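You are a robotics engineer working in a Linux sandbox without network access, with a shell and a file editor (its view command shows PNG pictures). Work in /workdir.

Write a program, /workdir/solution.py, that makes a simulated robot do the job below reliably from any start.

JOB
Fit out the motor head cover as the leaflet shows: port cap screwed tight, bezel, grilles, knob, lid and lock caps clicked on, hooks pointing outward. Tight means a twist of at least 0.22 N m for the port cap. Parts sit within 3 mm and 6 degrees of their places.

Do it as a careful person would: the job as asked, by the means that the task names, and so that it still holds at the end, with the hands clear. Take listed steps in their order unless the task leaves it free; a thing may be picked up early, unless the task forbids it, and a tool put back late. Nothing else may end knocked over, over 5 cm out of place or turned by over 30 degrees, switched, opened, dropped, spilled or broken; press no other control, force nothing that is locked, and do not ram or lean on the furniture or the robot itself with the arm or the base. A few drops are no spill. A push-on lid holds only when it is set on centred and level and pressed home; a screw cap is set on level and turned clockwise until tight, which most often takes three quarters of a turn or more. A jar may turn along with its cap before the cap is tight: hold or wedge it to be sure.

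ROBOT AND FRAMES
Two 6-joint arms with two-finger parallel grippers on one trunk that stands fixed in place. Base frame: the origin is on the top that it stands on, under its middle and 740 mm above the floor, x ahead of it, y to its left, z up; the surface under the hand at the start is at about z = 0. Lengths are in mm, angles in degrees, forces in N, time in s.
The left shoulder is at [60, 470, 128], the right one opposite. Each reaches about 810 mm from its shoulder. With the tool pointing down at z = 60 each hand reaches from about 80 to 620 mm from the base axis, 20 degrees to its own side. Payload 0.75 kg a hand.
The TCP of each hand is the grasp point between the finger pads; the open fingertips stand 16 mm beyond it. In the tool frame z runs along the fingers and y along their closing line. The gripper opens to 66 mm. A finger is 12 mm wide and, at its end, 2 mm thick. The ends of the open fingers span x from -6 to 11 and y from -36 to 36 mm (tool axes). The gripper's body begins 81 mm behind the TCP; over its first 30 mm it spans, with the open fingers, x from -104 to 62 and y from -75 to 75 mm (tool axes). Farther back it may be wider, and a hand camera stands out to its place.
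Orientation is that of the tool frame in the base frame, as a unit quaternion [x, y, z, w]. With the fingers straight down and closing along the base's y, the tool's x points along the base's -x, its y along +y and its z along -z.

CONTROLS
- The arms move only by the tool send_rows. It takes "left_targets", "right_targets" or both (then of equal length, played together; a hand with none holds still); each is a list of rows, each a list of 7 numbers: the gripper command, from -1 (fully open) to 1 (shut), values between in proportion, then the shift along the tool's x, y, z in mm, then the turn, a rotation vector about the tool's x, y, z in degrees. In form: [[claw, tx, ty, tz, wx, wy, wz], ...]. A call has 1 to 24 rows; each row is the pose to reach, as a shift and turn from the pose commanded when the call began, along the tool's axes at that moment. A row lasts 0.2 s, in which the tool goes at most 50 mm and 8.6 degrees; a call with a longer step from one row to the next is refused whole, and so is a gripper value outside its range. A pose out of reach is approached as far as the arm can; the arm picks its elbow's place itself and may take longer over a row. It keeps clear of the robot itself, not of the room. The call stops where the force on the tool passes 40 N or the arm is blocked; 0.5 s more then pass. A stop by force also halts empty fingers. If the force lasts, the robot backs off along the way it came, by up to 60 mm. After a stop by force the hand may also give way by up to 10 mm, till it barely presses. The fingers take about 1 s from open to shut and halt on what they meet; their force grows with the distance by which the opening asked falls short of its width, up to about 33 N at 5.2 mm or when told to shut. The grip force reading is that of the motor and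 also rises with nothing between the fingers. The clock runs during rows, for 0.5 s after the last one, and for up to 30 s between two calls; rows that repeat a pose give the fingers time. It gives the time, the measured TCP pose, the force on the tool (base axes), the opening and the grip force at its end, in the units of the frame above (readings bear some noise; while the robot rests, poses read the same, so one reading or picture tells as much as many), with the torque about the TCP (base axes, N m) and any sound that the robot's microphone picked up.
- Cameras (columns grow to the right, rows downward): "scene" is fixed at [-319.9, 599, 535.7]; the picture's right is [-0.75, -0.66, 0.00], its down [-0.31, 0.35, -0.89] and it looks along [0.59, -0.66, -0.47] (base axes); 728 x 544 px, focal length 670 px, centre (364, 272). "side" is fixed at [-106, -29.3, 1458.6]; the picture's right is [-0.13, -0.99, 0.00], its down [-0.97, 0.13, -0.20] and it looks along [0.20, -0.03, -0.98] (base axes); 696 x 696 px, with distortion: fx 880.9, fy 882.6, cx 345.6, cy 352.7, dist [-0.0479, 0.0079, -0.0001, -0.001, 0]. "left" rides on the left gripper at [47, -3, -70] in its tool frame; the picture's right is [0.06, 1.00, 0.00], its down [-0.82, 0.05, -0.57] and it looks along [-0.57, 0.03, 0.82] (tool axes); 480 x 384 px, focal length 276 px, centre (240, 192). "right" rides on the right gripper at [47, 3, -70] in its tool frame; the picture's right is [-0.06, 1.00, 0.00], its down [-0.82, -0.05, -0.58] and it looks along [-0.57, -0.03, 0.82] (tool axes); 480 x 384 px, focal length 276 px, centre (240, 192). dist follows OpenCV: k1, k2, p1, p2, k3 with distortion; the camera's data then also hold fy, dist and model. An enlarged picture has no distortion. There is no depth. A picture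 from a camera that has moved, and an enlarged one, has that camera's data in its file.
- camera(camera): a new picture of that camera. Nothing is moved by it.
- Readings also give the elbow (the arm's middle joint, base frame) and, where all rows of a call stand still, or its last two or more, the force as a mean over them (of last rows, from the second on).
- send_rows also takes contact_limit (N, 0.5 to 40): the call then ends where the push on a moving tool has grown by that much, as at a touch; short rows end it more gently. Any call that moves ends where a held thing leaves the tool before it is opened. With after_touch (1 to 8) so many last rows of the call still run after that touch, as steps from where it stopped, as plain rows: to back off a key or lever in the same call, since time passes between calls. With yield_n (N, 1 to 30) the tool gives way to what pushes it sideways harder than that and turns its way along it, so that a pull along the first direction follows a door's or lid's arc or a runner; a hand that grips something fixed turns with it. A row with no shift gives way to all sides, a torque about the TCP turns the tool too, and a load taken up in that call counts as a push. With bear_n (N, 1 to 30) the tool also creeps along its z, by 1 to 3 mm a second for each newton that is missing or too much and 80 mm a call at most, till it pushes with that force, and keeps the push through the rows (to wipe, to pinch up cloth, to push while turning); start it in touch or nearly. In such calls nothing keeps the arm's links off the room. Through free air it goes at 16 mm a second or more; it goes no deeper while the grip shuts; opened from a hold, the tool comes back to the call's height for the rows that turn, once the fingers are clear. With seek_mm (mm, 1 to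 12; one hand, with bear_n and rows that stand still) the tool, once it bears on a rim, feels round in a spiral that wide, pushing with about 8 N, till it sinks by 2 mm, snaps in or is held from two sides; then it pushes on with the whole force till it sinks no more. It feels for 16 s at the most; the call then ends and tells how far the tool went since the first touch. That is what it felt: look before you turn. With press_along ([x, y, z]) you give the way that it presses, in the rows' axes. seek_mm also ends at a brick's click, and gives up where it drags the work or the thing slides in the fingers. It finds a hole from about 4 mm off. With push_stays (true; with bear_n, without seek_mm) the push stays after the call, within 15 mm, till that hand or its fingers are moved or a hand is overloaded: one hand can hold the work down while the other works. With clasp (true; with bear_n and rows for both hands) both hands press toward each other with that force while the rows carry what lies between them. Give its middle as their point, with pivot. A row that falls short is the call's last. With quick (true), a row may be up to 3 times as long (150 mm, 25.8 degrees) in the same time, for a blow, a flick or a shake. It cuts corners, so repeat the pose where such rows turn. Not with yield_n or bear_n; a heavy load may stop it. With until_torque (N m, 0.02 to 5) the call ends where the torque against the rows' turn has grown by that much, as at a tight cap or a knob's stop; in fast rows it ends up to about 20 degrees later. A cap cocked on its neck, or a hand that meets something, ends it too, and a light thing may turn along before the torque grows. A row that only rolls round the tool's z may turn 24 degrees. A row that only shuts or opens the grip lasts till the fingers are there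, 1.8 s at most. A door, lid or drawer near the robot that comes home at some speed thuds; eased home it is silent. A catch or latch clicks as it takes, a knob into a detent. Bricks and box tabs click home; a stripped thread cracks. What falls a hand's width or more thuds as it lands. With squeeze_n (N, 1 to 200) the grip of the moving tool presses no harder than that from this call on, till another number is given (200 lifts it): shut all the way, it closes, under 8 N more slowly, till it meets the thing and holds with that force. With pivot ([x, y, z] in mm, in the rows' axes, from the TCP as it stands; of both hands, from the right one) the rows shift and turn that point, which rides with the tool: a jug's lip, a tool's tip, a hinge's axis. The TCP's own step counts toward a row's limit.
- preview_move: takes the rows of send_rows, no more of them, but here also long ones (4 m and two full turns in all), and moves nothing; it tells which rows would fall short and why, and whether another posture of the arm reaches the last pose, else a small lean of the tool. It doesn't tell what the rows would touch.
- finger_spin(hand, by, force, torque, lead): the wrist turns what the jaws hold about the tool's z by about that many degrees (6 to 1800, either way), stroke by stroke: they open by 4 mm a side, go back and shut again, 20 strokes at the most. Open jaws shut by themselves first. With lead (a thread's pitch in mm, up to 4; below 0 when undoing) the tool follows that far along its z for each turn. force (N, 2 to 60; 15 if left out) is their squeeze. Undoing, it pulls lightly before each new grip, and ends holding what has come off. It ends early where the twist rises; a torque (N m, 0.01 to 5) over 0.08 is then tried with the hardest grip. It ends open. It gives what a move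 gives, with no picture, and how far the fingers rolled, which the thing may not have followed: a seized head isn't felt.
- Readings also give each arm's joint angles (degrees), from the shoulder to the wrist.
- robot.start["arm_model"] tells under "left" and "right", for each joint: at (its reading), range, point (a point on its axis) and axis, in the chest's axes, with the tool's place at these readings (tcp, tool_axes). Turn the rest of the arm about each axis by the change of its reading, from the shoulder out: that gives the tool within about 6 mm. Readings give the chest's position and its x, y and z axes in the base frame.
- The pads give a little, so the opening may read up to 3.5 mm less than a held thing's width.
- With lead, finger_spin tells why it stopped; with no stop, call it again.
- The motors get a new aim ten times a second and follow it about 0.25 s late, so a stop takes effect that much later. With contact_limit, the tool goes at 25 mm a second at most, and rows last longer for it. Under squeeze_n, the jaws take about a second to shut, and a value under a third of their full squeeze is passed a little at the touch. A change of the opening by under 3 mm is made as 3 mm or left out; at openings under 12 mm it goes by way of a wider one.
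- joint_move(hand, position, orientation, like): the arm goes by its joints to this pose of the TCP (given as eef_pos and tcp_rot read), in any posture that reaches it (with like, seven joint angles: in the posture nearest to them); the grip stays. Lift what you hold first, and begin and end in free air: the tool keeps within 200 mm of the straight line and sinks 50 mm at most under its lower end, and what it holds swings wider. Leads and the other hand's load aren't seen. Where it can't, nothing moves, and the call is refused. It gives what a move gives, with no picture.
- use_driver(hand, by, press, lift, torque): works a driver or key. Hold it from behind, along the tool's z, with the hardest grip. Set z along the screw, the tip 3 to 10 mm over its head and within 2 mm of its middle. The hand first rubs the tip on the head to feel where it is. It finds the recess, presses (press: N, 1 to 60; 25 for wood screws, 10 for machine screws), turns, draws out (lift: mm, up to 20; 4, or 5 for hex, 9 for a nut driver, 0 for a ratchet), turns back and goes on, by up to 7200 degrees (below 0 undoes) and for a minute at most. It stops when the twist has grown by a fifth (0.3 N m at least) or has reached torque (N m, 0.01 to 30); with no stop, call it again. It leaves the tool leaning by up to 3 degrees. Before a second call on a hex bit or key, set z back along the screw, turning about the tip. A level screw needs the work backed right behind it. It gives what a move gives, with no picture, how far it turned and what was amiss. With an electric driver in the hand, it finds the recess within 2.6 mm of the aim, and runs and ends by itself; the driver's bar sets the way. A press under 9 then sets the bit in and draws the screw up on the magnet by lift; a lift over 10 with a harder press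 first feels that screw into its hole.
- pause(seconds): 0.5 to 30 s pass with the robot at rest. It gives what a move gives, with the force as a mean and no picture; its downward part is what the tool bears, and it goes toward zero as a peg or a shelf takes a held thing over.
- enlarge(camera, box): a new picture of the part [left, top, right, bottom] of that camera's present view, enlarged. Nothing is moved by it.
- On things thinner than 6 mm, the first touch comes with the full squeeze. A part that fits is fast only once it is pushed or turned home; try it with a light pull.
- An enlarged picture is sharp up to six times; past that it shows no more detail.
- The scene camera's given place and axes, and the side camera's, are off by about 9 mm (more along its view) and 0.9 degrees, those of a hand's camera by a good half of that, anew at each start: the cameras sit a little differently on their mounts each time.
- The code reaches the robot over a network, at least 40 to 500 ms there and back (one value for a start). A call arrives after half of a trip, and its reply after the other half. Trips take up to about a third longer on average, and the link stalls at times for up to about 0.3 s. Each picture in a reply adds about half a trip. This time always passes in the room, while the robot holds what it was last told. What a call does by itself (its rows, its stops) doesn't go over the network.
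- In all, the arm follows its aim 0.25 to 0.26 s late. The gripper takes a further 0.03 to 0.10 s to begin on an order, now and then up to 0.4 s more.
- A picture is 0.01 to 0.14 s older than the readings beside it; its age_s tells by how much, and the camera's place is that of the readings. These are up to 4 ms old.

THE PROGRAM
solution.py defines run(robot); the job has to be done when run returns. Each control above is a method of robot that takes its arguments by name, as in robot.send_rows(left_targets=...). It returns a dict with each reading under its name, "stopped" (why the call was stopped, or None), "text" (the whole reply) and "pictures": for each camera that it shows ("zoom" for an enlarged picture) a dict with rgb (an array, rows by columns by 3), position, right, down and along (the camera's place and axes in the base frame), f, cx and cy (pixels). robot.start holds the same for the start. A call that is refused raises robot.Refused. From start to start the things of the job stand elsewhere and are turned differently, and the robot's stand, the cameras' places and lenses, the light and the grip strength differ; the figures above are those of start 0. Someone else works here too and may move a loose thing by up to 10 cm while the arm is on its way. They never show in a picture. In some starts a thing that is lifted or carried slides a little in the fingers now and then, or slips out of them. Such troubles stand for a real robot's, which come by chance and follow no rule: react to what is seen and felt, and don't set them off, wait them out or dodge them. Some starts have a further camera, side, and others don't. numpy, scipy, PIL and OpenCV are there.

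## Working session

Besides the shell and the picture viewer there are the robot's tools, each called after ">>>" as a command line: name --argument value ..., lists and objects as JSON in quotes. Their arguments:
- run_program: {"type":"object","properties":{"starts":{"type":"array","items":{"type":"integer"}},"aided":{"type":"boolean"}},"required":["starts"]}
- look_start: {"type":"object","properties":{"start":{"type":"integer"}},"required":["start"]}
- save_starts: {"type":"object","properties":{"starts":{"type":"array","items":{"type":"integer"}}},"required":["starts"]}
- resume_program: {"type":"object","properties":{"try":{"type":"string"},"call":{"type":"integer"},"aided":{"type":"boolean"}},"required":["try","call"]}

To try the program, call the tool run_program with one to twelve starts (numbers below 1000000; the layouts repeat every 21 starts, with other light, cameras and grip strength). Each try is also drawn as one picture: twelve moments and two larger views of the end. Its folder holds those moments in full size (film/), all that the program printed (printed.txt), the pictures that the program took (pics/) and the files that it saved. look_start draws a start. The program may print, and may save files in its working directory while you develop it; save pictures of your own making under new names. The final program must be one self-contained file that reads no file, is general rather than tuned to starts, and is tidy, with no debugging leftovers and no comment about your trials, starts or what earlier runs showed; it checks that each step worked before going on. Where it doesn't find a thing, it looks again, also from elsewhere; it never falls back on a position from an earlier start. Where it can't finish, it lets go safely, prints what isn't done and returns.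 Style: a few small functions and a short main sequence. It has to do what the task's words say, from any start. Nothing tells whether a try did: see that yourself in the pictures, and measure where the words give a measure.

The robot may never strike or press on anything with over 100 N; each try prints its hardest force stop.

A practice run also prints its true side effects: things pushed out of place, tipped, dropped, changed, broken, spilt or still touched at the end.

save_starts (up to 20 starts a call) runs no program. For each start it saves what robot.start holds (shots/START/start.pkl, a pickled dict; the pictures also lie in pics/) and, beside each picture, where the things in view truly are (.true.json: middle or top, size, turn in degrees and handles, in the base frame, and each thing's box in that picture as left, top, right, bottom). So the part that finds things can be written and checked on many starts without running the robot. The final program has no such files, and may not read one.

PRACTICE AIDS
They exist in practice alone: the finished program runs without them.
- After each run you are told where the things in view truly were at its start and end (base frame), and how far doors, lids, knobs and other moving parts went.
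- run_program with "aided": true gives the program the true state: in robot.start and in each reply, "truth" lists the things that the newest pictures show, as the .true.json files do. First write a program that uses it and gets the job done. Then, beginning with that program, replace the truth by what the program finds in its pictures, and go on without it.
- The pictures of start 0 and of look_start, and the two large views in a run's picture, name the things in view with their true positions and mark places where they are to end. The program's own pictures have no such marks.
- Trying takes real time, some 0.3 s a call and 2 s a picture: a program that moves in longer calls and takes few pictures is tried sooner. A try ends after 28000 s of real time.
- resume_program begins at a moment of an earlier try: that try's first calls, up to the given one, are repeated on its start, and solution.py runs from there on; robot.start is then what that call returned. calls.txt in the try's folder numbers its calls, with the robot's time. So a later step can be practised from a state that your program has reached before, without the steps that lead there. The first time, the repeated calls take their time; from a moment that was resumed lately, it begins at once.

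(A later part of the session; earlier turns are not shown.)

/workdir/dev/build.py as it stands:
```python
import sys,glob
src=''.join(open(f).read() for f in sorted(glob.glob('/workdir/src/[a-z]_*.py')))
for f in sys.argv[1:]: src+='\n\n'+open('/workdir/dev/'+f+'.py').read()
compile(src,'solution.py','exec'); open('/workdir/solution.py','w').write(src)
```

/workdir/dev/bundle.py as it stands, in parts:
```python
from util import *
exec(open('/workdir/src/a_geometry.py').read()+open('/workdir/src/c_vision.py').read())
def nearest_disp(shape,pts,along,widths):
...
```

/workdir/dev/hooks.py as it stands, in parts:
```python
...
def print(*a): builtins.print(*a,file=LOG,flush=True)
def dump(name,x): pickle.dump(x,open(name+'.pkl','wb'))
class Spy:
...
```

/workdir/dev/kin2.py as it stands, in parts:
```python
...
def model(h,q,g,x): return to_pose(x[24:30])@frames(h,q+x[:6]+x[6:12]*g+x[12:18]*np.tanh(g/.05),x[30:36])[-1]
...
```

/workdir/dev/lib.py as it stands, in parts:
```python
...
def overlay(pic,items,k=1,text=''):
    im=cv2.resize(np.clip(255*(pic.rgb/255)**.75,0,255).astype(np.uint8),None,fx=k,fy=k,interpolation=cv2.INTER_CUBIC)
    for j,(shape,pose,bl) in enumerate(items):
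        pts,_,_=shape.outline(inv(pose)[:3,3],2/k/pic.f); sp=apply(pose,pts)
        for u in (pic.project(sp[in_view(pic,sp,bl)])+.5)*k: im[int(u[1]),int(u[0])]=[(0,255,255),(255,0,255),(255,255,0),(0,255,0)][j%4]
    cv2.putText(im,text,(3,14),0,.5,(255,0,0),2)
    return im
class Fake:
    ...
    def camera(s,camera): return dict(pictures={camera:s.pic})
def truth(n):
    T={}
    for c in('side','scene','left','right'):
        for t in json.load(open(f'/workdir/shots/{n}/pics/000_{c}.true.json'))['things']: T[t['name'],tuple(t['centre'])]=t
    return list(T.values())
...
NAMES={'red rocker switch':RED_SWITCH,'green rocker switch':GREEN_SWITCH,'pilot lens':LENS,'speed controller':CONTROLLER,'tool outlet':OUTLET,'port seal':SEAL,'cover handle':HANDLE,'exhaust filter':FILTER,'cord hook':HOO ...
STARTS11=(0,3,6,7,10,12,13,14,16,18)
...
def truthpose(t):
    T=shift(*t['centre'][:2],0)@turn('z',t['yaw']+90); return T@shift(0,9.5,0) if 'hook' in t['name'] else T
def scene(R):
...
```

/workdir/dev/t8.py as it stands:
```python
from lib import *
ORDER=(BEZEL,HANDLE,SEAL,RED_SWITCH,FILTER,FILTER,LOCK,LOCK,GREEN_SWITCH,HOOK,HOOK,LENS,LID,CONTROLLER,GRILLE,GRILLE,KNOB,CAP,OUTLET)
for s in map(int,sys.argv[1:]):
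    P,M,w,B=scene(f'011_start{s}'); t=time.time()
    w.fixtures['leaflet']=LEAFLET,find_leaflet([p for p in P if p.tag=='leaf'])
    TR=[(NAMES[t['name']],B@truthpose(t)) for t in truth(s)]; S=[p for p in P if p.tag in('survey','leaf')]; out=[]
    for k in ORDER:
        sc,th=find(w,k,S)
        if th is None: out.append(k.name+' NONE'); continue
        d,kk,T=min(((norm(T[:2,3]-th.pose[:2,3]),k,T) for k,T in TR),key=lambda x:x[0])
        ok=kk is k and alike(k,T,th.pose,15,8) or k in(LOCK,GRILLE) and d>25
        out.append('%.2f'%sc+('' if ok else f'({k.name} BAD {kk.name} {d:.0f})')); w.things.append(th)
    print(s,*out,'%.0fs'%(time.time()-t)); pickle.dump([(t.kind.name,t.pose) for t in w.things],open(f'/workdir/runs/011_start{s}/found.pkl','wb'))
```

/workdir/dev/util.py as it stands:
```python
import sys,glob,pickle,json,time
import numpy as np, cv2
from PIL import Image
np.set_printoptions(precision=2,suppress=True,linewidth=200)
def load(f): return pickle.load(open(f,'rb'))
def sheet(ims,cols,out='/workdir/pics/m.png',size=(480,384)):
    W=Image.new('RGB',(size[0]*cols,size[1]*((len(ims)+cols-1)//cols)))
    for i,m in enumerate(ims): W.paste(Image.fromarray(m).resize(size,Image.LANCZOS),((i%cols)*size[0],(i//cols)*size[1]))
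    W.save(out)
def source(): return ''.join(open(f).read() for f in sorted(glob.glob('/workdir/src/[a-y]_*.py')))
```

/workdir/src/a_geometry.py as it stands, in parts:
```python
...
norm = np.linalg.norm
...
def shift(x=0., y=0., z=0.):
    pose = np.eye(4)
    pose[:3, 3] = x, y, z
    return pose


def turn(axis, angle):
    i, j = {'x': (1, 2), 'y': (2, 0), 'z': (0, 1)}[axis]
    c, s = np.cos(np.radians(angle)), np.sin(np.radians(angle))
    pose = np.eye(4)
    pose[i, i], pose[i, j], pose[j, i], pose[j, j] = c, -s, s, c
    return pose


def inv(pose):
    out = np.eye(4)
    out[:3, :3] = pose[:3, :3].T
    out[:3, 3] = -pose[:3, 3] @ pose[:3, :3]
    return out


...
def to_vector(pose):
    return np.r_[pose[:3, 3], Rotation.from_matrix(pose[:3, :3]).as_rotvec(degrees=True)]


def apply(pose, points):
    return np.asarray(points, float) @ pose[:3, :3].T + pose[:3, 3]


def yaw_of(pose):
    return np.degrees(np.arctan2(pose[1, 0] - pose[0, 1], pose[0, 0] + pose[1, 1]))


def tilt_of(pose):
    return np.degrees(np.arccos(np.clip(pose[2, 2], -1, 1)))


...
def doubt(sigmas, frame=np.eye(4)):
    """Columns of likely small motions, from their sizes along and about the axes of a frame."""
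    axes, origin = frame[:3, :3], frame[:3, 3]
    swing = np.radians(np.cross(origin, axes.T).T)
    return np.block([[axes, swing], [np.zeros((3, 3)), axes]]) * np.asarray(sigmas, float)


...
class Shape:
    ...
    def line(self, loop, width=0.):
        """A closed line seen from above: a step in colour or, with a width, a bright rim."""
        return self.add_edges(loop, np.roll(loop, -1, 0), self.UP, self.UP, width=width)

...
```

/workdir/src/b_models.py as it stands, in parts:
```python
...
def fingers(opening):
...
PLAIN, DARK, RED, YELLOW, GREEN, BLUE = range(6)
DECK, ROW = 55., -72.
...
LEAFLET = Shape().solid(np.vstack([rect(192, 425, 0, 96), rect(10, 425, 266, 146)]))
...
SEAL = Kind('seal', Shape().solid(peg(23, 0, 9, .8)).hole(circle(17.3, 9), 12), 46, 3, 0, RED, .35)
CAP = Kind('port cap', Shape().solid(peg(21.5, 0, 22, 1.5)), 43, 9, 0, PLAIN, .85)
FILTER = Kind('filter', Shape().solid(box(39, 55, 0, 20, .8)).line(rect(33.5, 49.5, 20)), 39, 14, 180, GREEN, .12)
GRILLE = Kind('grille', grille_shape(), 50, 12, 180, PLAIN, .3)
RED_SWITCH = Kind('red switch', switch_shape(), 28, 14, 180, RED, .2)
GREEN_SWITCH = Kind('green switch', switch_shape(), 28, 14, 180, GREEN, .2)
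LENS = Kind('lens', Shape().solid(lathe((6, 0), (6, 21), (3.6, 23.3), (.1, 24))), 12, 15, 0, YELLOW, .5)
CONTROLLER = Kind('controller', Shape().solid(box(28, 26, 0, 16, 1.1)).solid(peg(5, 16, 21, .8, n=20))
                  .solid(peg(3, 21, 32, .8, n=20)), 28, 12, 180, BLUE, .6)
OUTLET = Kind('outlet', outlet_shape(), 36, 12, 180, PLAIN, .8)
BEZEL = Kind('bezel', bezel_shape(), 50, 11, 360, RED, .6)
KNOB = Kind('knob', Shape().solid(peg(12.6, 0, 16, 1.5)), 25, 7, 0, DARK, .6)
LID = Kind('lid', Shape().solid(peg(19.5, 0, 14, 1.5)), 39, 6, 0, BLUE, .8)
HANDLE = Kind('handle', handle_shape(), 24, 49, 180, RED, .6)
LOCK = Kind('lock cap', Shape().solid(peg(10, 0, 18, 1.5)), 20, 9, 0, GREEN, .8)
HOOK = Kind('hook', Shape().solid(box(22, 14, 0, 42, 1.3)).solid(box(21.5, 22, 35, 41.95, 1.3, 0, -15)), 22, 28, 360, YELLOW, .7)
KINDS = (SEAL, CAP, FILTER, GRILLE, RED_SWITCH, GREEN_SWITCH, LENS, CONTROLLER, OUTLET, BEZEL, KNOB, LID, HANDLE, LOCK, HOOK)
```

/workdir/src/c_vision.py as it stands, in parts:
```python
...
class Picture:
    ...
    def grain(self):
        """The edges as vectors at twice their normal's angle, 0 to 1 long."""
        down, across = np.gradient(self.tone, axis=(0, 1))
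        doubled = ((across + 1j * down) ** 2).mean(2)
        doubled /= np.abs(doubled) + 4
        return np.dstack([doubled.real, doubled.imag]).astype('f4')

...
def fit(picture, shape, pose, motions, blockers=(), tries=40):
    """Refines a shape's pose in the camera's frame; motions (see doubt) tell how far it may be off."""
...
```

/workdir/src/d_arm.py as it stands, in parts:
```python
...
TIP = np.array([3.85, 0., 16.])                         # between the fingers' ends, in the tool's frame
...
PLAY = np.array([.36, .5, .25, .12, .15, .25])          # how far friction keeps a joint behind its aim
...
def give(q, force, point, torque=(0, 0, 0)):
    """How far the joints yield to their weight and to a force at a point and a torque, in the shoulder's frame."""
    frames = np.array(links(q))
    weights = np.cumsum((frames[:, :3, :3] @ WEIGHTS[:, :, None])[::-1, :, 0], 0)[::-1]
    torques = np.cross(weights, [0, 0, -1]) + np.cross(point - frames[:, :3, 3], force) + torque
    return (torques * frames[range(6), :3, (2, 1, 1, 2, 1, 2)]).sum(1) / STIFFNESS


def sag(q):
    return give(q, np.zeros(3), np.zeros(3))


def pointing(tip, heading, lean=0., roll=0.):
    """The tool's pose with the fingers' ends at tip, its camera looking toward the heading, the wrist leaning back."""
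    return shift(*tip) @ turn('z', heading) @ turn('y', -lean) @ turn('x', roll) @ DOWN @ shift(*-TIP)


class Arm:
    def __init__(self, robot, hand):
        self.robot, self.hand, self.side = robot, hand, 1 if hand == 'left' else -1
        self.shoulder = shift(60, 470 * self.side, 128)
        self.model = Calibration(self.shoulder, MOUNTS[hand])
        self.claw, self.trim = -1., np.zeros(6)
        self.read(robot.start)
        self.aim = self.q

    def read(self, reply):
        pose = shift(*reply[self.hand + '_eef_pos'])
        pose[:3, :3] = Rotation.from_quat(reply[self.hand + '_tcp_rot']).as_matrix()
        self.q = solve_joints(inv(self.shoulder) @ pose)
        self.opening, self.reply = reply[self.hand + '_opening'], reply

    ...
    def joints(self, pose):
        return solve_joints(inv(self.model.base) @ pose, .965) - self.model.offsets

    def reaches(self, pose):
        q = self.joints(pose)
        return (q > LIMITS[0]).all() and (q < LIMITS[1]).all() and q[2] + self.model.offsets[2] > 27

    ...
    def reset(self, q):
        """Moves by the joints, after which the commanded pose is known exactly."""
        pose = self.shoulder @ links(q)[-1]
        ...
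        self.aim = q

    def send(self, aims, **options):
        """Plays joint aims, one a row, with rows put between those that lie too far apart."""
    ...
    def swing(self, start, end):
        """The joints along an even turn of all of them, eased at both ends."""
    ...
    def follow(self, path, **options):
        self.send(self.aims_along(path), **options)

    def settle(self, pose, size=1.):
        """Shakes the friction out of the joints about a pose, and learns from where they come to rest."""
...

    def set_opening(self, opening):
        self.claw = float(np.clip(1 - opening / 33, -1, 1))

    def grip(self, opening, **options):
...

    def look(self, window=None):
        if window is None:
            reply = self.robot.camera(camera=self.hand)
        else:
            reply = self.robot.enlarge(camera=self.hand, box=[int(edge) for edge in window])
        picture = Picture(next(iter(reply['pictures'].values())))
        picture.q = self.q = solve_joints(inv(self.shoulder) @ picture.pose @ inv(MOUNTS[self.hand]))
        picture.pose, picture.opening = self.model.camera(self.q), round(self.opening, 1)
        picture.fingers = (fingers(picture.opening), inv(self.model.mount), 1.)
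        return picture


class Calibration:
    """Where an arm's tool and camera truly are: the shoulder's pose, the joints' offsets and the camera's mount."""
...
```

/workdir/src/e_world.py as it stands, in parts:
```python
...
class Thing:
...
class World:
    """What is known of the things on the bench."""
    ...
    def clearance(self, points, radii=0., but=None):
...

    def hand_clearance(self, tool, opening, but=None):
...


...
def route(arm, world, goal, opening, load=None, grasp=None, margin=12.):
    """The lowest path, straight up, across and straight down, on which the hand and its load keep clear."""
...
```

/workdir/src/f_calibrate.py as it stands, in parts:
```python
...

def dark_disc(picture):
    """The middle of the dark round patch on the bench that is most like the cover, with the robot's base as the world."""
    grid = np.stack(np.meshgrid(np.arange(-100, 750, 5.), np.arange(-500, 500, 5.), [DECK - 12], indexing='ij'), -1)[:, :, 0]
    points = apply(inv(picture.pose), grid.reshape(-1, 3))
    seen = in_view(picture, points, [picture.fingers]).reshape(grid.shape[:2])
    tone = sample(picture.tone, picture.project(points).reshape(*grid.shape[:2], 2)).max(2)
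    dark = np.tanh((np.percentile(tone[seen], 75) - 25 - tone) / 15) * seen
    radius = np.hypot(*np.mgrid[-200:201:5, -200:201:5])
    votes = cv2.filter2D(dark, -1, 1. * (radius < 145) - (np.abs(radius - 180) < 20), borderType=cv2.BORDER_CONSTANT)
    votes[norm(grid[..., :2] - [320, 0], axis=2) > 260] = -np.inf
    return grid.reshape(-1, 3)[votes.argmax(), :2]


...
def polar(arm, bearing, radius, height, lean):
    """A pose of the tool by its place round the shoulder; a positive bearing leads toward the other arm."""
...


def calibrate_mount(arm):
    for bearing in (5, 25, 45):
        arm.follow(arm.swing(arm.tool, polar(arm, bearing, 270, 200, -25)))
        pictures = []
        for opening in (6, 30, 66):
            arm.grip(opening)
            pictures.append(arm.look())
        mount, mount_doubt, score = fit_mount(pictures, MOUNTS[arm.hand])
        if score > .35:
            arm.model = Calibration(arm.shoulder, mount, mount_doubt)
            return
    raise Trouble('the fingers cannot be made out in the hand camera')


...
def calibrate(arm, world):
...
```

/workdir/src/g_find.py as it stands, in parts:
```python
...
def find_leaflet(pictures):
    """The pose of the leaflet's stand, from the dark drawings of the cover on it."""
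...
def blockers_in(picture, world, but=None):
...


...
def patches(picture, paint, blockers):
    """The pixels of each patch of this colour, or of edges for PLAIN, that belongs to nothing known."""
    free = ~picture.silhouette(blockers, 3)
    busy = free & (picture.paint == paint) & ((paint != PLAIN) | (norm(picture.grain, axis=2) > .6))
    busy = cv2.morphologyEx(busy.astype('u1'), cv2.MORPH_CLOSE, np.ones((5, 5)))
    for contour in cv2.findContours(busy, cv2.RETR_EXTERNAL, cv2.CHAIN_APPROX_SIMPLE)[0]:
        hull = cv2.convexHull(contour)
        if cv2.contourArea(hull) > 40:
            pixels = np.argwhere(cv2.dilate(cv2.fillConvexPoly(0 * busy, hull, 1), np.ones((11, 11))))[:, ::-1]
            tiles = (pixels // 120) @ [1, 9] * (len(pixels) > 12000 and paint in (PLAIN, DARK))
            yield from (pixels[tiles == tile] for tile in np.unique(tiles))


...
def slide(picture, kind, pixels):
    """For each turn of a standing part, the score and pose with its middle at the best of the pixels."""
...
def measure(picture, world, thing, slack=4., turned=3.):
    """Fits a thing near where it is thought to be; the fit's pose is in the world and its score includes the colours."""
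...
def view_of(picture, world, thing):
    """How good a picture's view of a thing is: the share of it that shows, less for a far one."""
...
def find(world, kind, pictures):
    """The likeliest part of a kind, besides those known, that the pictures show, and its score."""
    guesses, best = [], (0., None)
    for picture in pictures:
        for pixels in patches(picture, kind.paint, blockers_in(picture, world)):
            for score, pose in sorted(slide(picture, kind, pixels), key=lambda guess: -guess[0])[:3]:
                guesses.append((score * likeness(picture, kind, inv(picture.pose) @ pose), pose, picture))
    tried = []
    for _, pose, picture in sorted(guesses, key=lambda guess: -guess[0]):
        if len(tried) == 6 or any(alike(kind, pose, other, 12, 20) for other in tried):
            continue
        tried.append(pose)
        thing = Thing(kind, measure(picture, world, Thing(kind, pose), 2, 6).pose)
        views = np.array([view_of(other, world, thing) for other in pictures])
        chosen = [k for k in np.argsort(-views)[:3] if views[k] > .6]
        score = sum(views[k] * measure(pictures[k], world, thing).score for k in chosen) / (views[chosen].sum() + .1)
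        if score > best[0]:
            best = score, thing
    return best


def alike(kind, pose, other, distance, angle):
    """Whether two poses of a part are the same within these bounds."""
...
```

```bash
cd /workdir/dev && cat > t11.py <<'EOF'
from lib import *
ims=[]; KN={k.name:k for k in KINDS}
for s in (6,12):
    P,M,w,B=scene(f'011_start{s}')
    w.fixtures['leaflet']=LEAFLET,find_leaflet([p for p in P if p.tag=='leaf'])
    w.things=[Thing(KN[n],T) for n,T in load(f'../runs/011_start{s}/found.pkl')[:-1]]
    T=[B@truthpose(t) for t in truth(s) if NAMES[t['name']] is OUTLET][0]; th=Thing(OUTLET,T)
    print([ (t.kind.name) for t in w.things if norm(t.pose[:2,3]-T[:2,3])<40])
    for p in P:
        if p.tag in('survey','leaf') and view_of(p,w,th)>.3:
            f=measure(p,w,th); print(s,p.n,view_of(p,w,th),f.score,[round(max([sc for sc,_ in slide(p,OUTLET,px)]+[0]),2) for px in patches(p,PLAIN,blockers_in(p,w))])
            im=overlay(p,[(OUTLET.shape,inv(p.pose)@f.pose,[])])
            for px in patches(p,PLAIN,blockers_in(p,w)): im[px[:,1],px[:,0],2]//=2
            ims.append(im)
sheet(ims,4)
EOF
python3 t11.py
```

```text
[]
6 58 1.0 0.3610665798187256 [0, np.float64(0.04), np.float64(0.14), np.float64(0.13), np.float64(0.12), np.float64(0.17), np.float64(0.39), 0, np.float64(0.22), np.float64(0.28), np.float64(0.29), np.float64(0.41), np.float64(0.26), np.float64(0.14)]
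6 60 0.7217103334075242 0.36597514152526855 [0, np.float64(0.14), np.float64(0.2), np.float64(0.11), np.float64(0.18), np.float64(0.22), np.float64(0.36), np.float64(0.17), np.float64(0.21), 0, np.float64(0.22), np.float64(0.09), np.float64(0.24), np.float64(0.16)]
6 62 1.0 0.37882450222969055 [0, 0, 0, np.float64(0.09), np.float64(0.1), np.float64(0.16), np.float64(0.23), np.float64(0.17), np.float64(0.31), np.float64(0.14), np.float64(0.15), np.float64(0.18), np.float64(0.27), np.float64(0.34), np.float64(0.03), np.float64(0.21), 0]
6 64 0.8171884371402278 0.3263784945011139 [0, np.float64(0.24), np.float64(0.24), np.float64(0.08), np.float64(0.15), 0, 0, np.float64(0.17), np.float64(0.32), np.float64(0.4), 0, 0, np.float64(0.15)]
6 112 0.403165865613431 0.4388822615146637 [0, 0, 0, 0, 0, 0, 0, 0, np.float64(0.52), np.float64(0.07), 0, 0, np.float64(0.36)]
6 114 0.44727939340625156 0.31672078371047974 [0, 0, 0, np.float64(0.47), np.float64(0.14), np.float64(0.22), np.float64(0.14), np.float64(0.08), 0, np.float64(0.19), np.float64(0.08)]
[]
12 61 1.0 0.3522531986236572 [0, np.float64(0.07), np.float64(0.07), np.float64(0.14), np.float64(0.14), np.float64(0.1), np.float64(0.16), np.float64(0.14), np.float64(0.06), np.float64(0.37), np.float64(0.43), 0, np.float64(0.22), np.float64(0.13), np.float64(0.32)]
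12 63 0.975 0.2926219701766968 [np.float64(0.16), np.float64(0.14), 0, np.float64(0.18), np.float64(0.16), np.float64(0.29), 0, np.float64(0.15), 0, np.float64(0.49), 0, np.float64(0.33), np.float64(0.49), np.float64(0.22)]
12 65 0.38292401302179835 0.31002724170684814 [np.float64(0.1), np.float64(0.17), np.float64(0.19), np.float64(0.25), np.float64(0.06), np.float64(0.17), np.float64(0.18), 0, np.float64(0.1), 0, np.float64(0.53), np.float64(0.19), np.float64(0.22), np.float64(0.42), np.float64(0.22), np.float64(0.03), np.float64(0.16)]
```

View /workdir/pics/m.png

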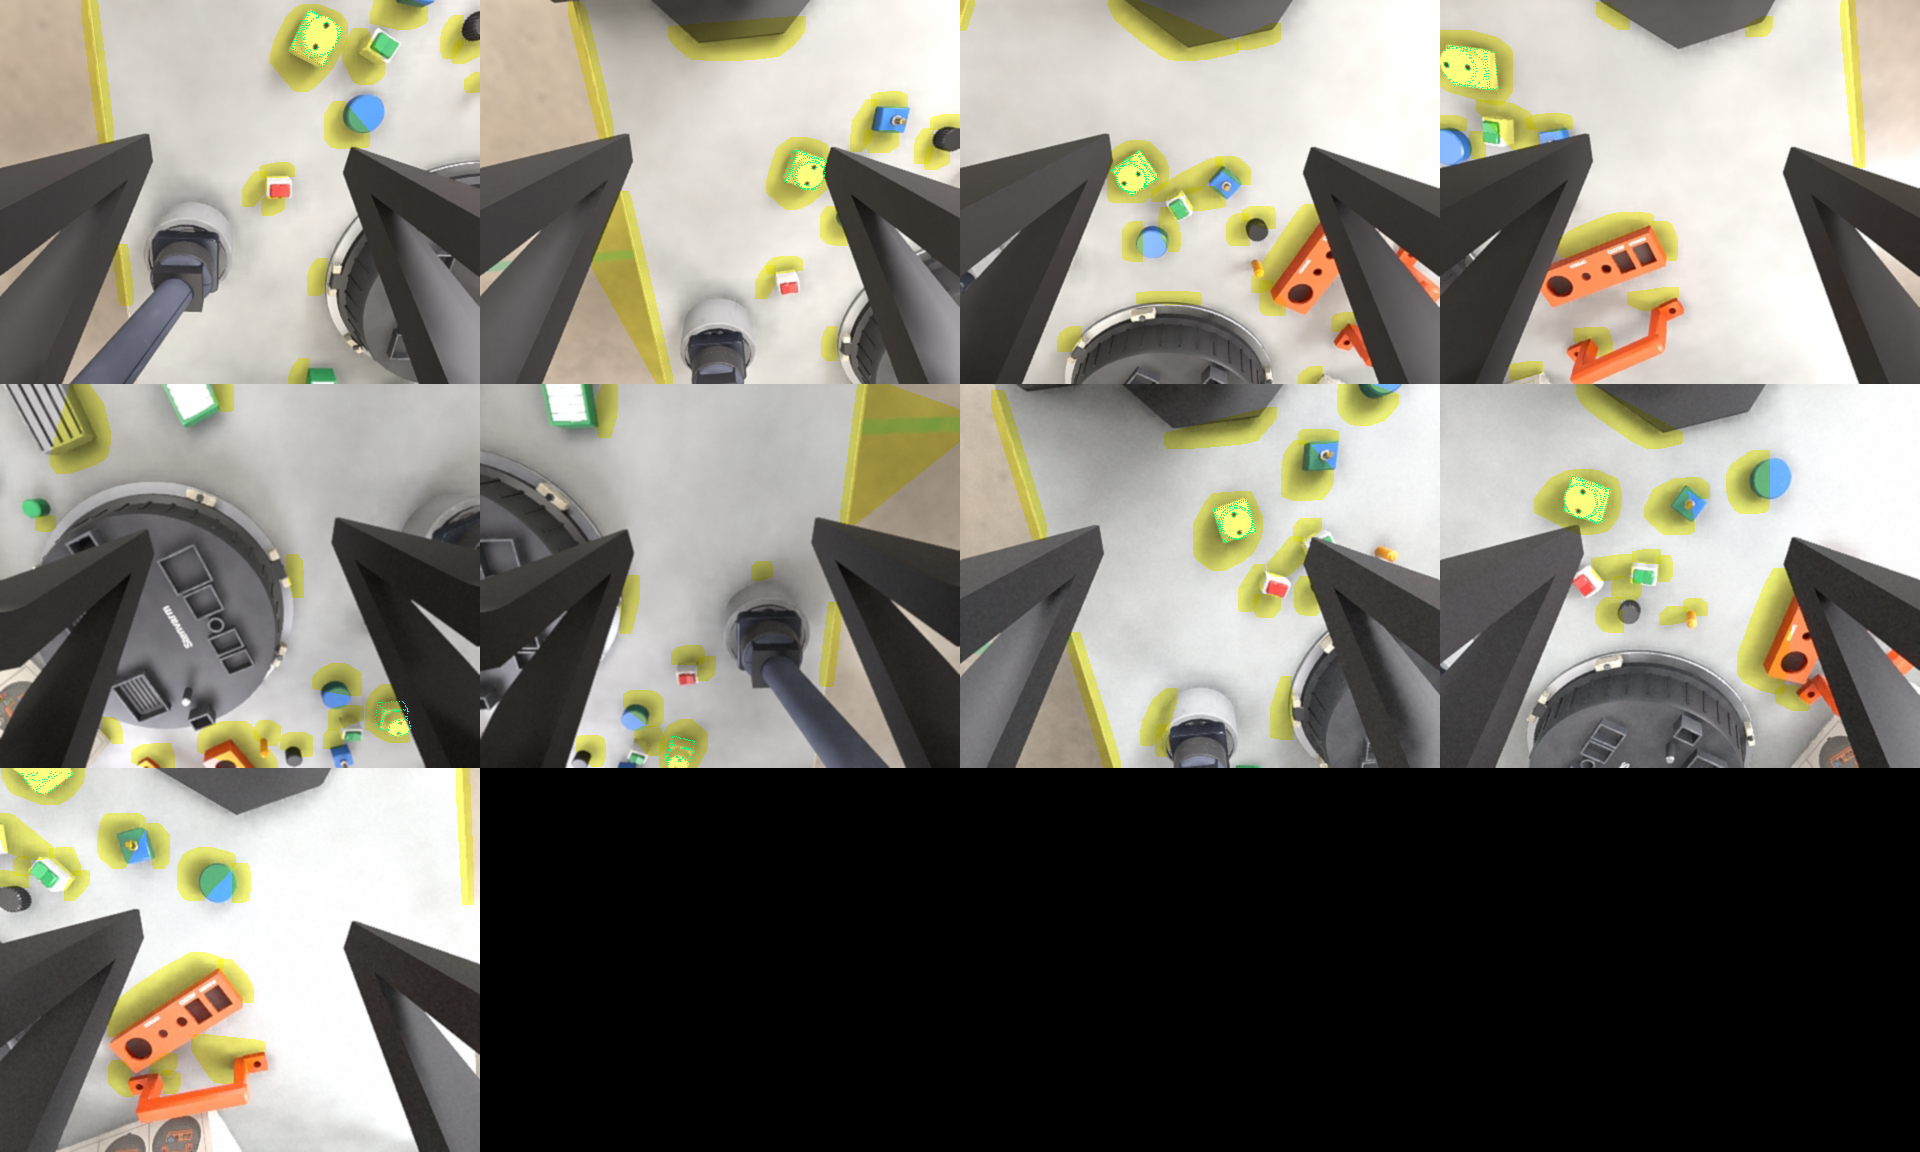

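```bash
cd /workdir && python3 - <<'EOF'
s=open('src/c_vision.py').read()
s=s.replace("doubled /= np.abs(doubled) + 4","doubled /= np.abs(doubled) + 16")
open('src/c_vision.py','w').write(s)
s=open('src/g_find.py').read()
s=s.replace("norm(picture.grain, axis=2) > .6","norm(picture.grain, axis=2) > .45")
s=s.replace("""            pixels = np.argwhere(cv2.dilate(cv2.fillConvexPoly(0 * busy, hull, 1), np.ones((11, 11))))[:, ::-1]""","""            pixels = np.argwhere(free & cv2.dilate(cv2.fillConvexPoly(0 * busy, hull, 1), np.ones((11, 11))))[:, ::-1]""")
s=s.replace("""        if len(tried) == 6 or any(alike(kind, pose, other, 12, 20) for other in tried):
            continue
""","""        if len(tried) == 6:
            break
        if any(alike(kind, pose, other, 12, 20) for other in tried) or world.clearance(apply(pose, [[0, 0, 8]])) < .3 * kind.width:
            continue
""")
open('src/g_find.py','w').write(s)
EOF
cd dev && (OMP_NUM_THREADS=1 python3 t8.py 0 3 6 7 10 >/tmp/a & OMP_NUM_THREADS=1 python3 t8.py 12 13 14 16 18 >/tmp/b; wait; cat /tmp/a /tmp/b)
```

```text
0 0.61 0.41 0.62 0.38 0.52 0.50 0.56 0.49 0.38 0.47 0.41 0.49 0.52 0.51 0.57 0.53 0.52 0.49 0.31 20s
3 0.57 0.42 0.61 0.34 0.43 0.40 0.46 0.43 0.34 0.37 0.34 0.39 0.49 0.49 0.52 0.52 0.44 0.43 0.35 18s
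6 0.67 0.49 0.65 0.38 0.49 0.41 0.52 0.50 0.42 0.42 0.37 0.51 0.58 0.55 0.56 0.53 0.56 0.48 0.34 18s
7 0.64 0.43 0.61 0.36 0.44 0.42 0.48 0.46 0.34 0.39 0.39 0.49 0.51 0.52 0.55 0.50 0.51 0.46 0.33 17s
10 0.64 0.50(handle BAD handle 17) 0.64 0.42 0.49 0.45 0.57 0.55 0.39 0.44 0.41 0.53 0.56 0.57 0.61 0.56 0.58 0.41 0.38 20s
12 0.61 0.50 0.62 0.38 0.48 0.46 0.51 0.49 0.40 0.43 0.40 0.46 0.56 0.55 0.57 0.52 0.57 0.43 0.32 18s
13 0.48 0.35 0.64 0.30 0.45 0.43 0.51 0.49 0.27 0.40 0.38 0.43 0.49 0.47 0.56 0.55 0.45 0.42 0.28 17s
14 0.66 0.41 0.56 0.39 0.45 0.39 0.47 0.44 0.41 0.40 0.35 0.52 0.57 0.55 0.50 0.49 0.56 0.41 0.41 19s
16 0.64 0.50 0.58 0.45 0.44 0.43 0.50 0.47 0.40 0.39 0.36 0.57 0.57 0.52 0.53 0.52 0.58 0.42 0.39 19s
18 0.61 0.48 0.60 0.42 0.44 0.41 0.43 0.42 0.38 0.39 0.36 0.40 0.52 0.52 0.55 0.50 0.57 0.43 0.33 18s
```

```bash
cd /workdir && python3 - <<'EOF'
s=open('src/d_arm.py').read()
s=s.replace("self.claw, self.trim = -1., np.zeros(6)","self.claw, self.trim, self.white = -1., np.zeros(6), np.full(3, 200.)")
s=s.replace("picture.fingers = (fingers(picture.opening), inv(self.model.mount), 1.)","picture.fingers, picture.white = (fingers(picture.opening), inv(self.model.mount), 1.), self.white")
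s=s.replace('''    def set_opening(self''','''    def pushing(self, pose, force, point, torque=(0, 0, 0)):
        """The aim with which the tool, held at a pose, bears on a point with a force and a torque."""
        q, back = self.joints(pose), inv(self.model.base)
        extra = sag(q) - give(q, -back[:3, :3] @ force, apply(back, point), -back[:3, :3] @ torque)
        return q - sag(q) + self.trim + extra + PLAY * np.tanh(extra / PLAY)

    def set_opening(self''')
open('src/d_arm.py','w').write(s)
s=open('src/f_calibrate.py').read()
s=s.replace("""            arm.model = Calibration(arm.shoulder, mount, mount_doubt)
""","""            arm.model, arm.white = Calibration(arm.shoulder, mount, mount_doubt), bench_colour(pictures[-1])
""")
s=s.replace('''def dark_disc''','''def bench_colour(picture):
    light = picture.rgb.mean(2)
    return np.median(picture.rgb[(light >= np.percentile(light, 50)) & (light <= np.percentile(light, 85))], 0)


def dark_disc''')
open('src/f_calibrate.py','w').write(s)
s=open('src/g_find.py').read()
s+='''

def park(arm, world):
    arm.follow(route(arm, world, polar(arm, 5, 270, 200, -25), arm.opening, margin=25))


def look_round(arm):
    """Pictures of all of the bench on the arm's side."""
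    pictures = []
    for bearing, radius in ((68, 350), (92, 310), (100, 170), (60, 170), (20, 170), (-15, 180), (-3, 370), (22, 380), (45, 380)):
        arm.follow(arm.swing(arm.tool, polar(arm, bearing, radius, 220, -15)))
        pictures.append(arm.look())
    arm.follow(arm.swing(arm.tool, pointing([40, 130 * arm.side, 230], -35 * arm.side, 5)))
    return pictures + [arm.look()]


def survey(arms, world):
    pictures = []
    for arm in arms:
        arm.reset(arm.joints(shift(z=20) @ arm.tool))
        calibrate_mount(arm)
    for arm in arms:
        calibrate(arm, world)
        arm.follow(route(arm, world, polar(arm, 66, 350, 220, -15), 66, margin=25))
        pictures += look_round(arm)
        park(arm, world)
    world.fixtures['leaflet'] = LEAFLET, find_leaflet(pictures[9::10])
    for kind in (BEZEL, HANDLE, SEAL, RED_SWITCH, FILTER, FILTER, LOCK, LOCK, GREEN_SWITCH, HOOK, HOOK, LENS, LID,
                 CONTROLLER, GRILLE, GRILLE, KNOB, CAP, OUTLET):
        score, thing = find(world, kind, pictures)
        if score > .24:
            world.things.append(thing)
'''
open('src/g_find.py','w').write(s)
EOF
cat > src/h_plan.py <<'EOF'


# ---------------------------------------------------------------- choosing grasps

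@dataclass(eq=False)
class Seat:
    kind: Kind
    pose: np.ndarray
    depth: float        # how far above its seat the part first meets what guides it


def seat(kind, x, y, z, depth, yaw=0):
    return Seat(kind, shift(x, y, DECK + z) @ turn('z', yaw), depth)


SEATS = [seat(SEAL, 100, 0, 0, 20.3), seat(CAP, 100, 0, 9, 11.3),
         seat(FILTER, 52, 62, 0, 10.4), seat(FILTER, 52, -62, 0, 10.4),
         seat(GRILLE, 52, 62, 0, 20), seat(GRILLE, 52, -62, 0, 20),
         seat(RED_SWITCH, ROW, 63, 0, 9.4), seat(GREEN_SWITCH, ROW, 35, 0, 9.4),
         seat(LENS, ROW, 11, 0, 9.4), seat(CONTROLLER, ROW, -17, 0, 9.4), seat(OUTLET, ROW, -55, 0, 9.4),
         seat(BEZEL, ROW, 0, 0, 20), seat(KNOB, ROW, -17, 21, 11), seat(LID, ROW, -55, 21, 9),
         seat(HANDLE, 0, 0, 0, 19.5), seat(LOCK, 0, 80, 8, 11.5), seat(LOCK, 0, -80, 8, 11.5),
         seat(HOOK, 0, 117, 0, 16.4, 180), seat(HOOK, 0, -117, 0, 16.4)]


@dataclass(eq=False)
class Plan:
    cost: float
    arm: Arm
    grasp: np.ndarray   # the tool's pose in the part's frame
    opening: float
    goal: np.ndarray


def strain(arm, tool):
    """What speaks against working at a pose: infinite where it, or the way up from it, is out of reach."""
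    if not (arm.reaches(tool) and arm.reaches(shift(z=35) @ tool)):
        return np.inf
    q = arm.joints(tool)
    return abs(q[3]) / 10 + abs(q[5]) / 15 + max(0., 45 - q[2]) / 2 + max(0., 30 - q[4]) / 2


def holds(arm, world, thing, pose, lean, spares):
    """The cost, turn and opening of each way to hold a part at a pose with the tool leaning so much."""
    kind, found = thing.kind, []
    for yaw in (-90, 90) if kind.period else range(0, 360, 15):
        tool = pose @ pointing([0, 0, kind.grip + 5 * abs(np.sin(np.radians(lean)))], yaw, lean)
        cost = strain(arm, tool)
        if cost < np.inf:
            found.append((cost, yaw, tool))
    best = []
    for cost, yaw, tool in sorted(found, key=lambda way: way[0]):
        if best and not kind.period and cost > min(best)[0]:
            break
        for spare in spares:
            opening = min(66, kind.width + spare)
            room = min(world.hand_clearance(shift(z=z) @ tool, opening, thing) for z in (0, 25))
            if room > 0:
                best.append((cost + max(0., 6 - room) ** 2 + (spares[0] - spare) / 2, yaw, opening))
            if room > 6:
                break
    return sorted(best)


def plan(arms, world, thing, start, goal):
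    """The best way to take a part from one pose to another with one grasp."""
    kind, best = thing.kind, Plan(np.inf, None, None, 0, None)
    for lean, arm in itertools.product((0, 5, 10, -10, 15, 20, -20, 25, 30, 35, 40), arms):
        base = lean ** 2 / 40
        ends = base < best.cost and holds(arm, world, thing, goal, lean, [8])
        for (first, yaw, opening), (last, end, _) in itertools.product(ends and holds(arm, world, thing, start, lean, [22, 15, 9]) or [], ends or []):
            if base + first + last < best.cost and (kind.period < 360 or yaw == end):
                grasp = pointing([0, 0, kind.grip + 5 * abs(np.sin(np.radians(lean)))], yaw, lean)
                best = Plan(base + first + last, arm, grasp, opening, goal @ turn('z', end - yaw))
    return best
EOF
cat >> dev/lib.py <<'EOF'
KN={k.name:k for k in KINDS}
def setup(s,R=None):
    R=R or f'011_start{s}'; P,M,w,B=scene(R); w.fixtures['leaflet']=LEAFLET,find_leaflet([p for p in P if p.tag=='leaf'])
    w.things=[Thing(KN[n],T) for n,T in load(f'/workdir/runs/{R}/found.pkl')]; arms=[Arm(Fake(s),h) for h in('left','right')]
    for a in arms: a.model.__dict__.update(M[a.hand])
    return arms,w
EOF
cat > dev/t12.py <<'EOF'
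from lib import *
for s in STARTS11:
    arms,w=setup(s); out=[]; t=time.time()
    for st in SEATS:
        p,th=min(((plan(arms,w,th,th.pose,st.pose),th) for th in w.things if th.kind is st.kind and not th.fitted),key=lambda x:x[0].cost)
        out.append(st.kind.name[:3]+(':--' if p.arm is None else f':{p.arm.hand[0]}{180-tilt_of(p.grasp):.0f}/{p.cost:.0f}')); th.pose=st.pose; th.fitted=True
    print(s,*out,'%.0fs'%(time.time()-t))
EOF
cd dev; python3 t12.py
```

```text
0 sea:r0/10 por:r0/3 fil:r0/8 fil:r0/9 gri:r0/8 gri:r0/9 red:l25/38 gre:l0/4 len:l10/4 con:l15/19 out:l25/29 bez:l10/9 kno:l15/7 lid:l25/24 han:l20/20 loc:r0/2 loc:r0/4 hoo:r0/7 hoo:r0/10 4s
3 sea:r20/29 por:r25/25 fil:l25/34 fil:r5/8 gri:r35/49 gri:r5/9 red:l0/4 gre:l0/6 len:l0/2 con:l0/14 out:l0/14 bez:l0/7 kno:l0/1 lid:l0/1 han:l0/8 loc:l20/36 loc:r0/3 hoo:r40/94 hoo:r15/15 3s
6 sea:r5/10 por:r5/1 fil:r10/11 fil:r0/9 gri:r10/11 gri:r0/8 red:l0/3 gre:l0/6 len:l0/2 con:l5/15 out:l15/22 bez:l0/6 kno:l10/3 lid:l15/8 han:l15/14 loc:r5/4 loc:r5/5 hoo:r15/16 hoo:r0/10 3s
7 sea:r5/11 por:r5/2 fil:r10/13 fil:r0/9 gri:r10/13 gri:r0/8 red:l0/3 gre:l0/5 len:l0/2 con:l5/13 out:l15/24 bez:l5/6 kno:l10/3 lid:l15/8 han:l15/15 loc:r5/5 loc:r0/4 hoo:r15/18 hoo:r0/11 2s
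10 sea:r5/11 por:r5/2 fil:r10/12 fil:r0/9 gri:r10/11 gri:r0/7 red:l0/3 gre:l0/6 len:l0/2 con:l5/17 out:l15/24 bez:l0/8 kno:l10/4 lid:l15/8 han:l15/14 loc:r5/4 loc:r0/4 hoo:r15/18 hoo:r0/9 3s
12 sea:r5/11 por:r5/2 fil:l10/11 fil:r0/9 gri:r15/14 gri:r0/6 red:l0/5 gre:l0/3 len:l0/2 con:l0/13 out:l0/11 bez:l0/5 kno:l0/1 lid:l0/1 han:l0/7 loc:r10/8 loc:r0/3 hoo:r20/21 hoo:r10/8 3s
13 sea:r5/11 por:r5/2 fil:r10/11 fil:r0/9 gri:r10/13 gri:r0/8 red:l0/8 gre:l0/5 len:l0/3 con:l5/14 out:l15/24 bez:l0/7 kno:l5/5 lid:l15/8 han:l15/15 loc:r5/5 loc:r0/4 hoo:r15/15 hoo:r0/7 3s
14 sea:r0/10 por:r0/1 fil:r0/9 fil:r10/52 gri:r0/6 gri:r0/8 red:r10/12 gre:l5/5 len:r10/4 con:r5/12 out:l25/33 bez:l10/9 kno:l15/7 lid:l25/23 han:l20/20 loc:r0/2 loc:r0/4 hoo:r0/7 hoo:r0/10 3s
16 sea:r5/12 por:r5/2 fil:r10/11 fil:r0/8 gri:r10/11 gri:r0/9 red:l0/4 gre:l0/5 len:l0/2 con:l5/14 out:l15/17 bez:l0/6 kno:l5/3 lid:l15/9 han:l15/16 loc:r5/5 loc:r5/5 hoo:r15/17 hoo:r0/9 3s
18 sea:r20/31 por:r20/18 fil:l25/28 fil:r5/7 gri:l25/29 gri:r5/7 red:l0/5 gre:l0/4 len:l0/3 con:l0/12 out:l0/15 bez:l0/6 kno:l0/1 lid:l0/1 han:l0/6 loc:r30/40 loc:r0/2 hoo:r40/92 hoo:r0/7 3s
```

```bash
cd /workdir && cat > dev/x4.py <<'EOF'
def err(arm,goal): 
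    T=arm.tool; return np.r_[apply(T,TIP)-apply(goal,TIP),to_vector(T@inv(goal))[3:]]
def creep(arm,pose,tol=.6,tries=4):
    out=[]
    for _ in range(tries):
        e=err(arm,pose)[:3]; out.append(e)
        if np.abs(e).max()<tol: break
        arm.follow([arm.joints(pose)])
    else: out.append(err(arm,pose)[:3])
    return np.array(out).round(1).tolist()
def closeup(arm,thing):
    px=np.array([240,192])+276*(lambda p:p[:,:2]/p[:,2:])(apply(inv(arm.model.camera(arm.q))@thing.pose,thing.kind.shape.corners))
    c=(px.min(0)+px.max(0))/2; half=np.array([1.25,1])*np.clip((((px.max(0)-px.min(0))/2+25)/[1.25,1]).max(),70,192)
    if half[1]>160: return arm.look()
    c=c.clip(half,[480,384]-half); return arm.look([*(c-half),*(c+half)])
def inhand(arm,world,thing,grasp,sig):
    thing.pose=arm.tool@inv(grasp); p=closeup(arm,thing); thing.pose=arm.tool@inv(grasp)
    f=fit(p,thing.kind.shape,inv(p.pose)@thing.pose,doubt(sig,grasp@shift(*TIP)),blockers_in(p,world,thing),80)
    thing.pose=p.pose@f.pose; g=inv(thing.pose)@arm.tool
    print(f'   [{p.n}] inhand {f.score:.2f} open {arm.opening}',to_vector(shift(*-TIP)@inv(g)@grasp@shift(*TIP)),'z %.1f tilt %.1f'%(thing.pose[2,3],tilt_of(thing.pose)))
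    return g
def do(arms,world,st):
    P,thing=min(((plan(arms,world,th,th.pose,st.pose),th) for th in world.things if th.kind is st.kind and not th.fitted),key=lambda x:x[0].cost)
    arm,grasp,k=P.arm,P.grasp,st.kind; print('==',k.name,arm.hand,'lean %.0f'%(180-tilt_of(grasp)),P.opening,'t',arm.reply['t'],int(time.time()-T0))
    if DATA.get('arm') not in(None,arm): park(DATA['arm'],world)
    DATA['arm']=arm; DATA['tag']='pick '+k.name
    arm.set_opening(P.opening); over=shift(z=k.height-k.grip+8)
    arm.follow(route(arm,world,shift(z=30)@over@thing.pose@grasp,P.opening))
    for stage in range(2):
        p=arm.look(); f=measure(p,world,thing,5 if stage==0 else 2); print(f'   [{p.n}] seen {f.score:.2f}',to_vector(inv(thing.pose)@f.pose))
        if f.score<.25:
            world.things.remove(thing); T=arm.tool; arm.set_opening(66); arm.follow(arm.line(T,shift(z=120)@T,30)); sc,thing=find(world,k,[arm.look()]); print('   refound',sc); world.things.append(thing); return do(arms,world,st)
        thing.pose=shift(*f.pose[:3,3])@turn('z',yaw_of(f.pose))
        if stage==0:
            arm.follow(arm.line(arm.tool,over@thing.pose@grasp)); arm.settle(over@thing.pose@grasp); print('   over',err(arm,over@thing.pose@grasp))
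    G=thing.pose@grasp; arm.follow(arm.line(arm.tool,over@G)+arm.line(over@G,G,5)); print('   down',creep(arm,G,1.))
    arm.grip(0,squeeze_n=8 if k is SEAL else 200); print('   shut',err(arm,G))
    DATA['tag']='hand '+k.name
    grasp=inhand(arm,world,thing,grasp,[1.5,.7,1.5,1,1,1.5])
    arm.follow(arm.line(arm.tool,shift(z=30)@arm.tool)); grasp=inhand(arm,world,thing,grasp,[1.5,.7,1.5,1,3,1.5])
    H=shift(z=st.depth+8)@P.goal
    arm.follow(route(arm,world,shift(z=6)@H@grasp,arm.opening,thing,grasp)); grasp=inhand(arm,world,thing,grasp,[1.5,.7,1.5,1,3,1.5])
    part=lambda: to_vector(inv(P.goal)@arm.tool@inv(grasp))
    for attempt in range(5):
        arm.follow(arm.line(arm.tool,H@grasp))
        for _ in range(3):
            arm.settle(H@grasp); e=part()
            if norm(e[:2])<.6: break
        low=shift(z=st.depth-5)@P.goal
        arm.follow(arm.line(shift(z=e[2])@P.goal@grasp,low@grasp,2.5)); e1=part()
        a=arm.pushing(low@grasp,np.array([0,0,-2.]),low[:3,3]); arm.send([a,a]); e2=part()
        print('   try',e[:3],e1[:3],e2)
        if e2[2]<st.depth-3: break
    for F in (6,25) if k is not CAP else (6,):
        at=shift(z=part()[2])@P.goal; a=arm.pushing(at@grasp,np.array([0,0,-F]),at[:3,3]); arm.send(list(np.linspace(arm.aim,a,5)[1:])+[a]); print('   push',F,part(),arm.reply[arm.hand+'_ft_force'])
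    T=arm.tool; q=arm.q; arm.send(list(np.linspace(arm.aim,q-sag(q),4)[1:])); grasp=inhand(arm,world,thing,grasp,[1.5,.7,3,1,3,1.5]); print('   relaxed',part())
    if k is CAP:
        r=arm.robot.finger_spin(hand=arm.hand,by=720,torque=.35,lead=3); arm.read(r); print('   spin',r['text'][:500],part()); arm.aim=arm.q
    arm.grip(min(66,k.width+8)); thing.pose,thing.fitted=P.goal,True
    T=arm.tool; arm.follow(arm.line(T,shift(z=k.height-k.grip+30)@T,6)); DATA['tag']='seat '+k.name; arm.grip(66)
    if k is CAP: arm.reset(arm.q)
    for zoom in 0,1:
        p=closeup(arm,thing) if zoom else arm.look(); f=fit(p,k.shape,inv(p.pose)@thing.pose,doubt([.5,.5,5,1,1,1]),blockers_in(p,world,thing),80)
        print(f'   [{p.n}] seated {f.score:.2f}',to_vector(inv(P.goal)@p.pose@f.pose),[(t['foot_top_z'],t['tilt']) for t in arm.robot.last.get('truth') or [] if NAME[k.name] in t['name'] and zoom])
NAME={k.name:k.name.split()[0] for k in KINDS}; NAME['port cap']='port cap'; NAME['outlet']='tool outlet'
def run(robot):
    robot=Spy(robot); DATA['world']=world=World(); arms=[Arm(robot,h) for h in('left','right')]
    DATA['tag']='survey'; survey(arms,world); print('found',len(world.things))
    dump('models',{a.hand:a.model.__dict__ for a in arms})
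    for st in SEATS:
        try: do(arms,world,st)
        except Exception:
            print(traceback.format_exc()[-400:]); a=DATA['arm']
            try: a.grip(66); a.reset(a.joints(shift(z=60)@a.tool))
            except Exception: print(traceback.format_exc()[-200:]); break
    park(DATA['arm'],world); print(time.time()-T0)
EOF
python3 dev/build.py hooks x4
```

```text
(no output)
```

>>> run_program --starts '[6,12,16]' --aided true

```text
start 6: the program ran to its end; ended at 1404 s after 933 calls; force stops 0; side effects: none; picture: runs/012_start6/film.png
truly, at the start (base frame, mm): red rocker switch middle [100.0, 76.0, 14.0], turned -86.0 degrees; green rocker switch middle [185.0, 223.0, 14.0], turned -116.0 degrees; pilot lens middle [315.0, 205.0, 12.0], turned -86.0 degrees; speed controller middle [214.0, 275.0, 16.0], turned -97.0 degrees; tool outlet middle [123.0, 227.0, 15.0], turned -113.0 degrees; port seal middle [228.0, -468.0, 5.0], turned -85.0 degrees; cover handle middle [488.0, 252.0, 30.0], turned -77.0 degrees; exhaust filter middle [194.0, -255.0, 10.0], turned -89.0 degrees; cord hook middle [475.0, -277.0, 21.0], turned 83.0 degrees; exhaust filter middle [173.0, -344.0, 10.0], turned -117.0 degrees; cord hook middle [514.0, -377.0, 21.0], turned -64.0 degrees; switch bezel middle [374.0, 263.0, 11.0], turned -83.0 degrees; speed knob middle [282.0, 247.0, 8.0], turned -98.0 degrees; outlet lid middle [185.0, 160.0, 7.0], turned -51.0 degrees; port cap middle [383.0, -438.0, 11.0], turned -63.0 degrees; exhaust grille middle [324.0, -294.0, 12.0], turned -95.0 degrees
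truly, at the end (base frame, mm): red rocker switch middle [267.0, 12.0, 70.0], turned -90.0 degrees; green rocker switch middle [267.0, -16.0, 70.0], turned -90.0 degrees; pilot lens middle [268.0, -40.0, 68.0], turned -132.0 degrees; speed controller middle [267.0, -68.0, 72.0], turned -90.0 degrees; tool outlet middle [267.0, -106.0, 71.0], turned -90.0 degrees; port seal middle [439.0, -52.0, 76.0], turned -42.0 degrees; cover handle middle [339.0, -51.0, 86.0], turned -90.0 degrees; exhaust filter middle [391.0, -112.0, 71.0], turned -90.0 degrees; cord hook middle [339.0, 75.0, 77.0], turned 90.0 degrees; exhaust filter middle [391.0, 10.0, 66.0], turned -90.0 degrees; cord hook middle [338.0, -178.0, 77.0], turned -90.0 degrees; switch bezel middle [267.0, -51.0, 67.0], turned -90.0 degrees; speed knob middle [267.0, -68.0, 86.0], turned -126.0 degrees; outlet lid middle [267.0, -106.0, 84.0], turned -53.0 degrees; port cap middle [510.0, -109.0, 22.0], turned -22.0 degrees; exhaust grille middle [391.0, 10.0, 68.0], turned -90.0 degrees

start 12: the program ran to its end; ended at 1646 s after 1060 calls; force stops 0; side effects: none; picture: runs/012_start12/film.png
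truly, at the start (base frame, mm): red rocker switch middle [110.0, 193.0, 14.0], turned -113.0 degrees; green rocker switch middle [159.0, 235.0, 14.0], turned -65.0 degrees; pilot lens middle [234.0, 216.0, 12.0], turned -55.0 degrees; speed controller middle [160.0, 325.0, 16.0], turned -94.0 degrees; tool outlet middle [70.0, 272.0, 15.0], turned -77.0 degrees; port seal middle [273.0, -452.0, 5.0], turned -111.0 degrees; cover handle middle [440.0, 284.0, 30.0], turned -95.0 degrees; exhaust filter middle [59.0, -138.0, 10.0], turned -100.0 degrees; cord hook middle [389.0, -267.0, 21.0], turned 68.0 degrees; exhaust filter middle [57.0, -237.0, 10.0], turned -59.0 degrees; cord hook middle [535.0, -232.0, 21.0], turned -121.0 degrees; switch bezel middle [355.0, 289.0, 11.0], turned -73.0 degrees; speed knob middle [168.0, 183.0, 8.0], turned -68.0 degrees; outlet lid middle [217.0, 390.0, 7.0], turned -113.0 degrees; port cap middle [360.0, -390.0, 11.0], turned -104.0 degrees; exhaust grille middle [274.0, -223.0, 12.0], turned -93.0 degrees
truly, at the end (base frame, mm): red rocker switch middle [217.0, 62.0, 70.0], turned -90.0 degrees; green rocker switch middle [217.0, 34.0, 70.0], turned -90.0 degrees; pilot lens middle [216.0, 10.0, 68.0], turned -94.0 degrees; speed controller middle [213.0, -18.0, 75.0], turned -90.0 degrees; tool outlet middle [216.0, -56.0, 71.0], turned -90.0 degrees; port seal middle [388.0, -2.0, 78.0], turned -44.0 degrees; cover handle middle [307.0, 3.0, 83.0], turned -78.0 degrees; exhaust filter middle [341.0, 60.0, 66.0], turned -90.0 degrees; cord hook middle [288.0, 125.0, 77.0], turned 90.0 degrees; exhaust filter middle [336.0, -1.0, 66.0], turned -90.0 degrees; cord hook middle [245.0, -123.0, 77.0], turned -98.0 degrees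; switch bezel middle [224.0, -3.0, 76.0], turned -93.0 degrees; speed knob middle [291.0, -16.0, 64.0], turned -92.0 degrees; outlet lid middle [260.0, -55.0, 74.0], turned -155.0 degrees; port cap middle [499.0, -119.0, 11.0], turned -151.0 degrees; exhaust grille middle [340.0, 60.0, 68.0], turned -90.0 degrees

start 16: the simulator could not run this start; take another
```

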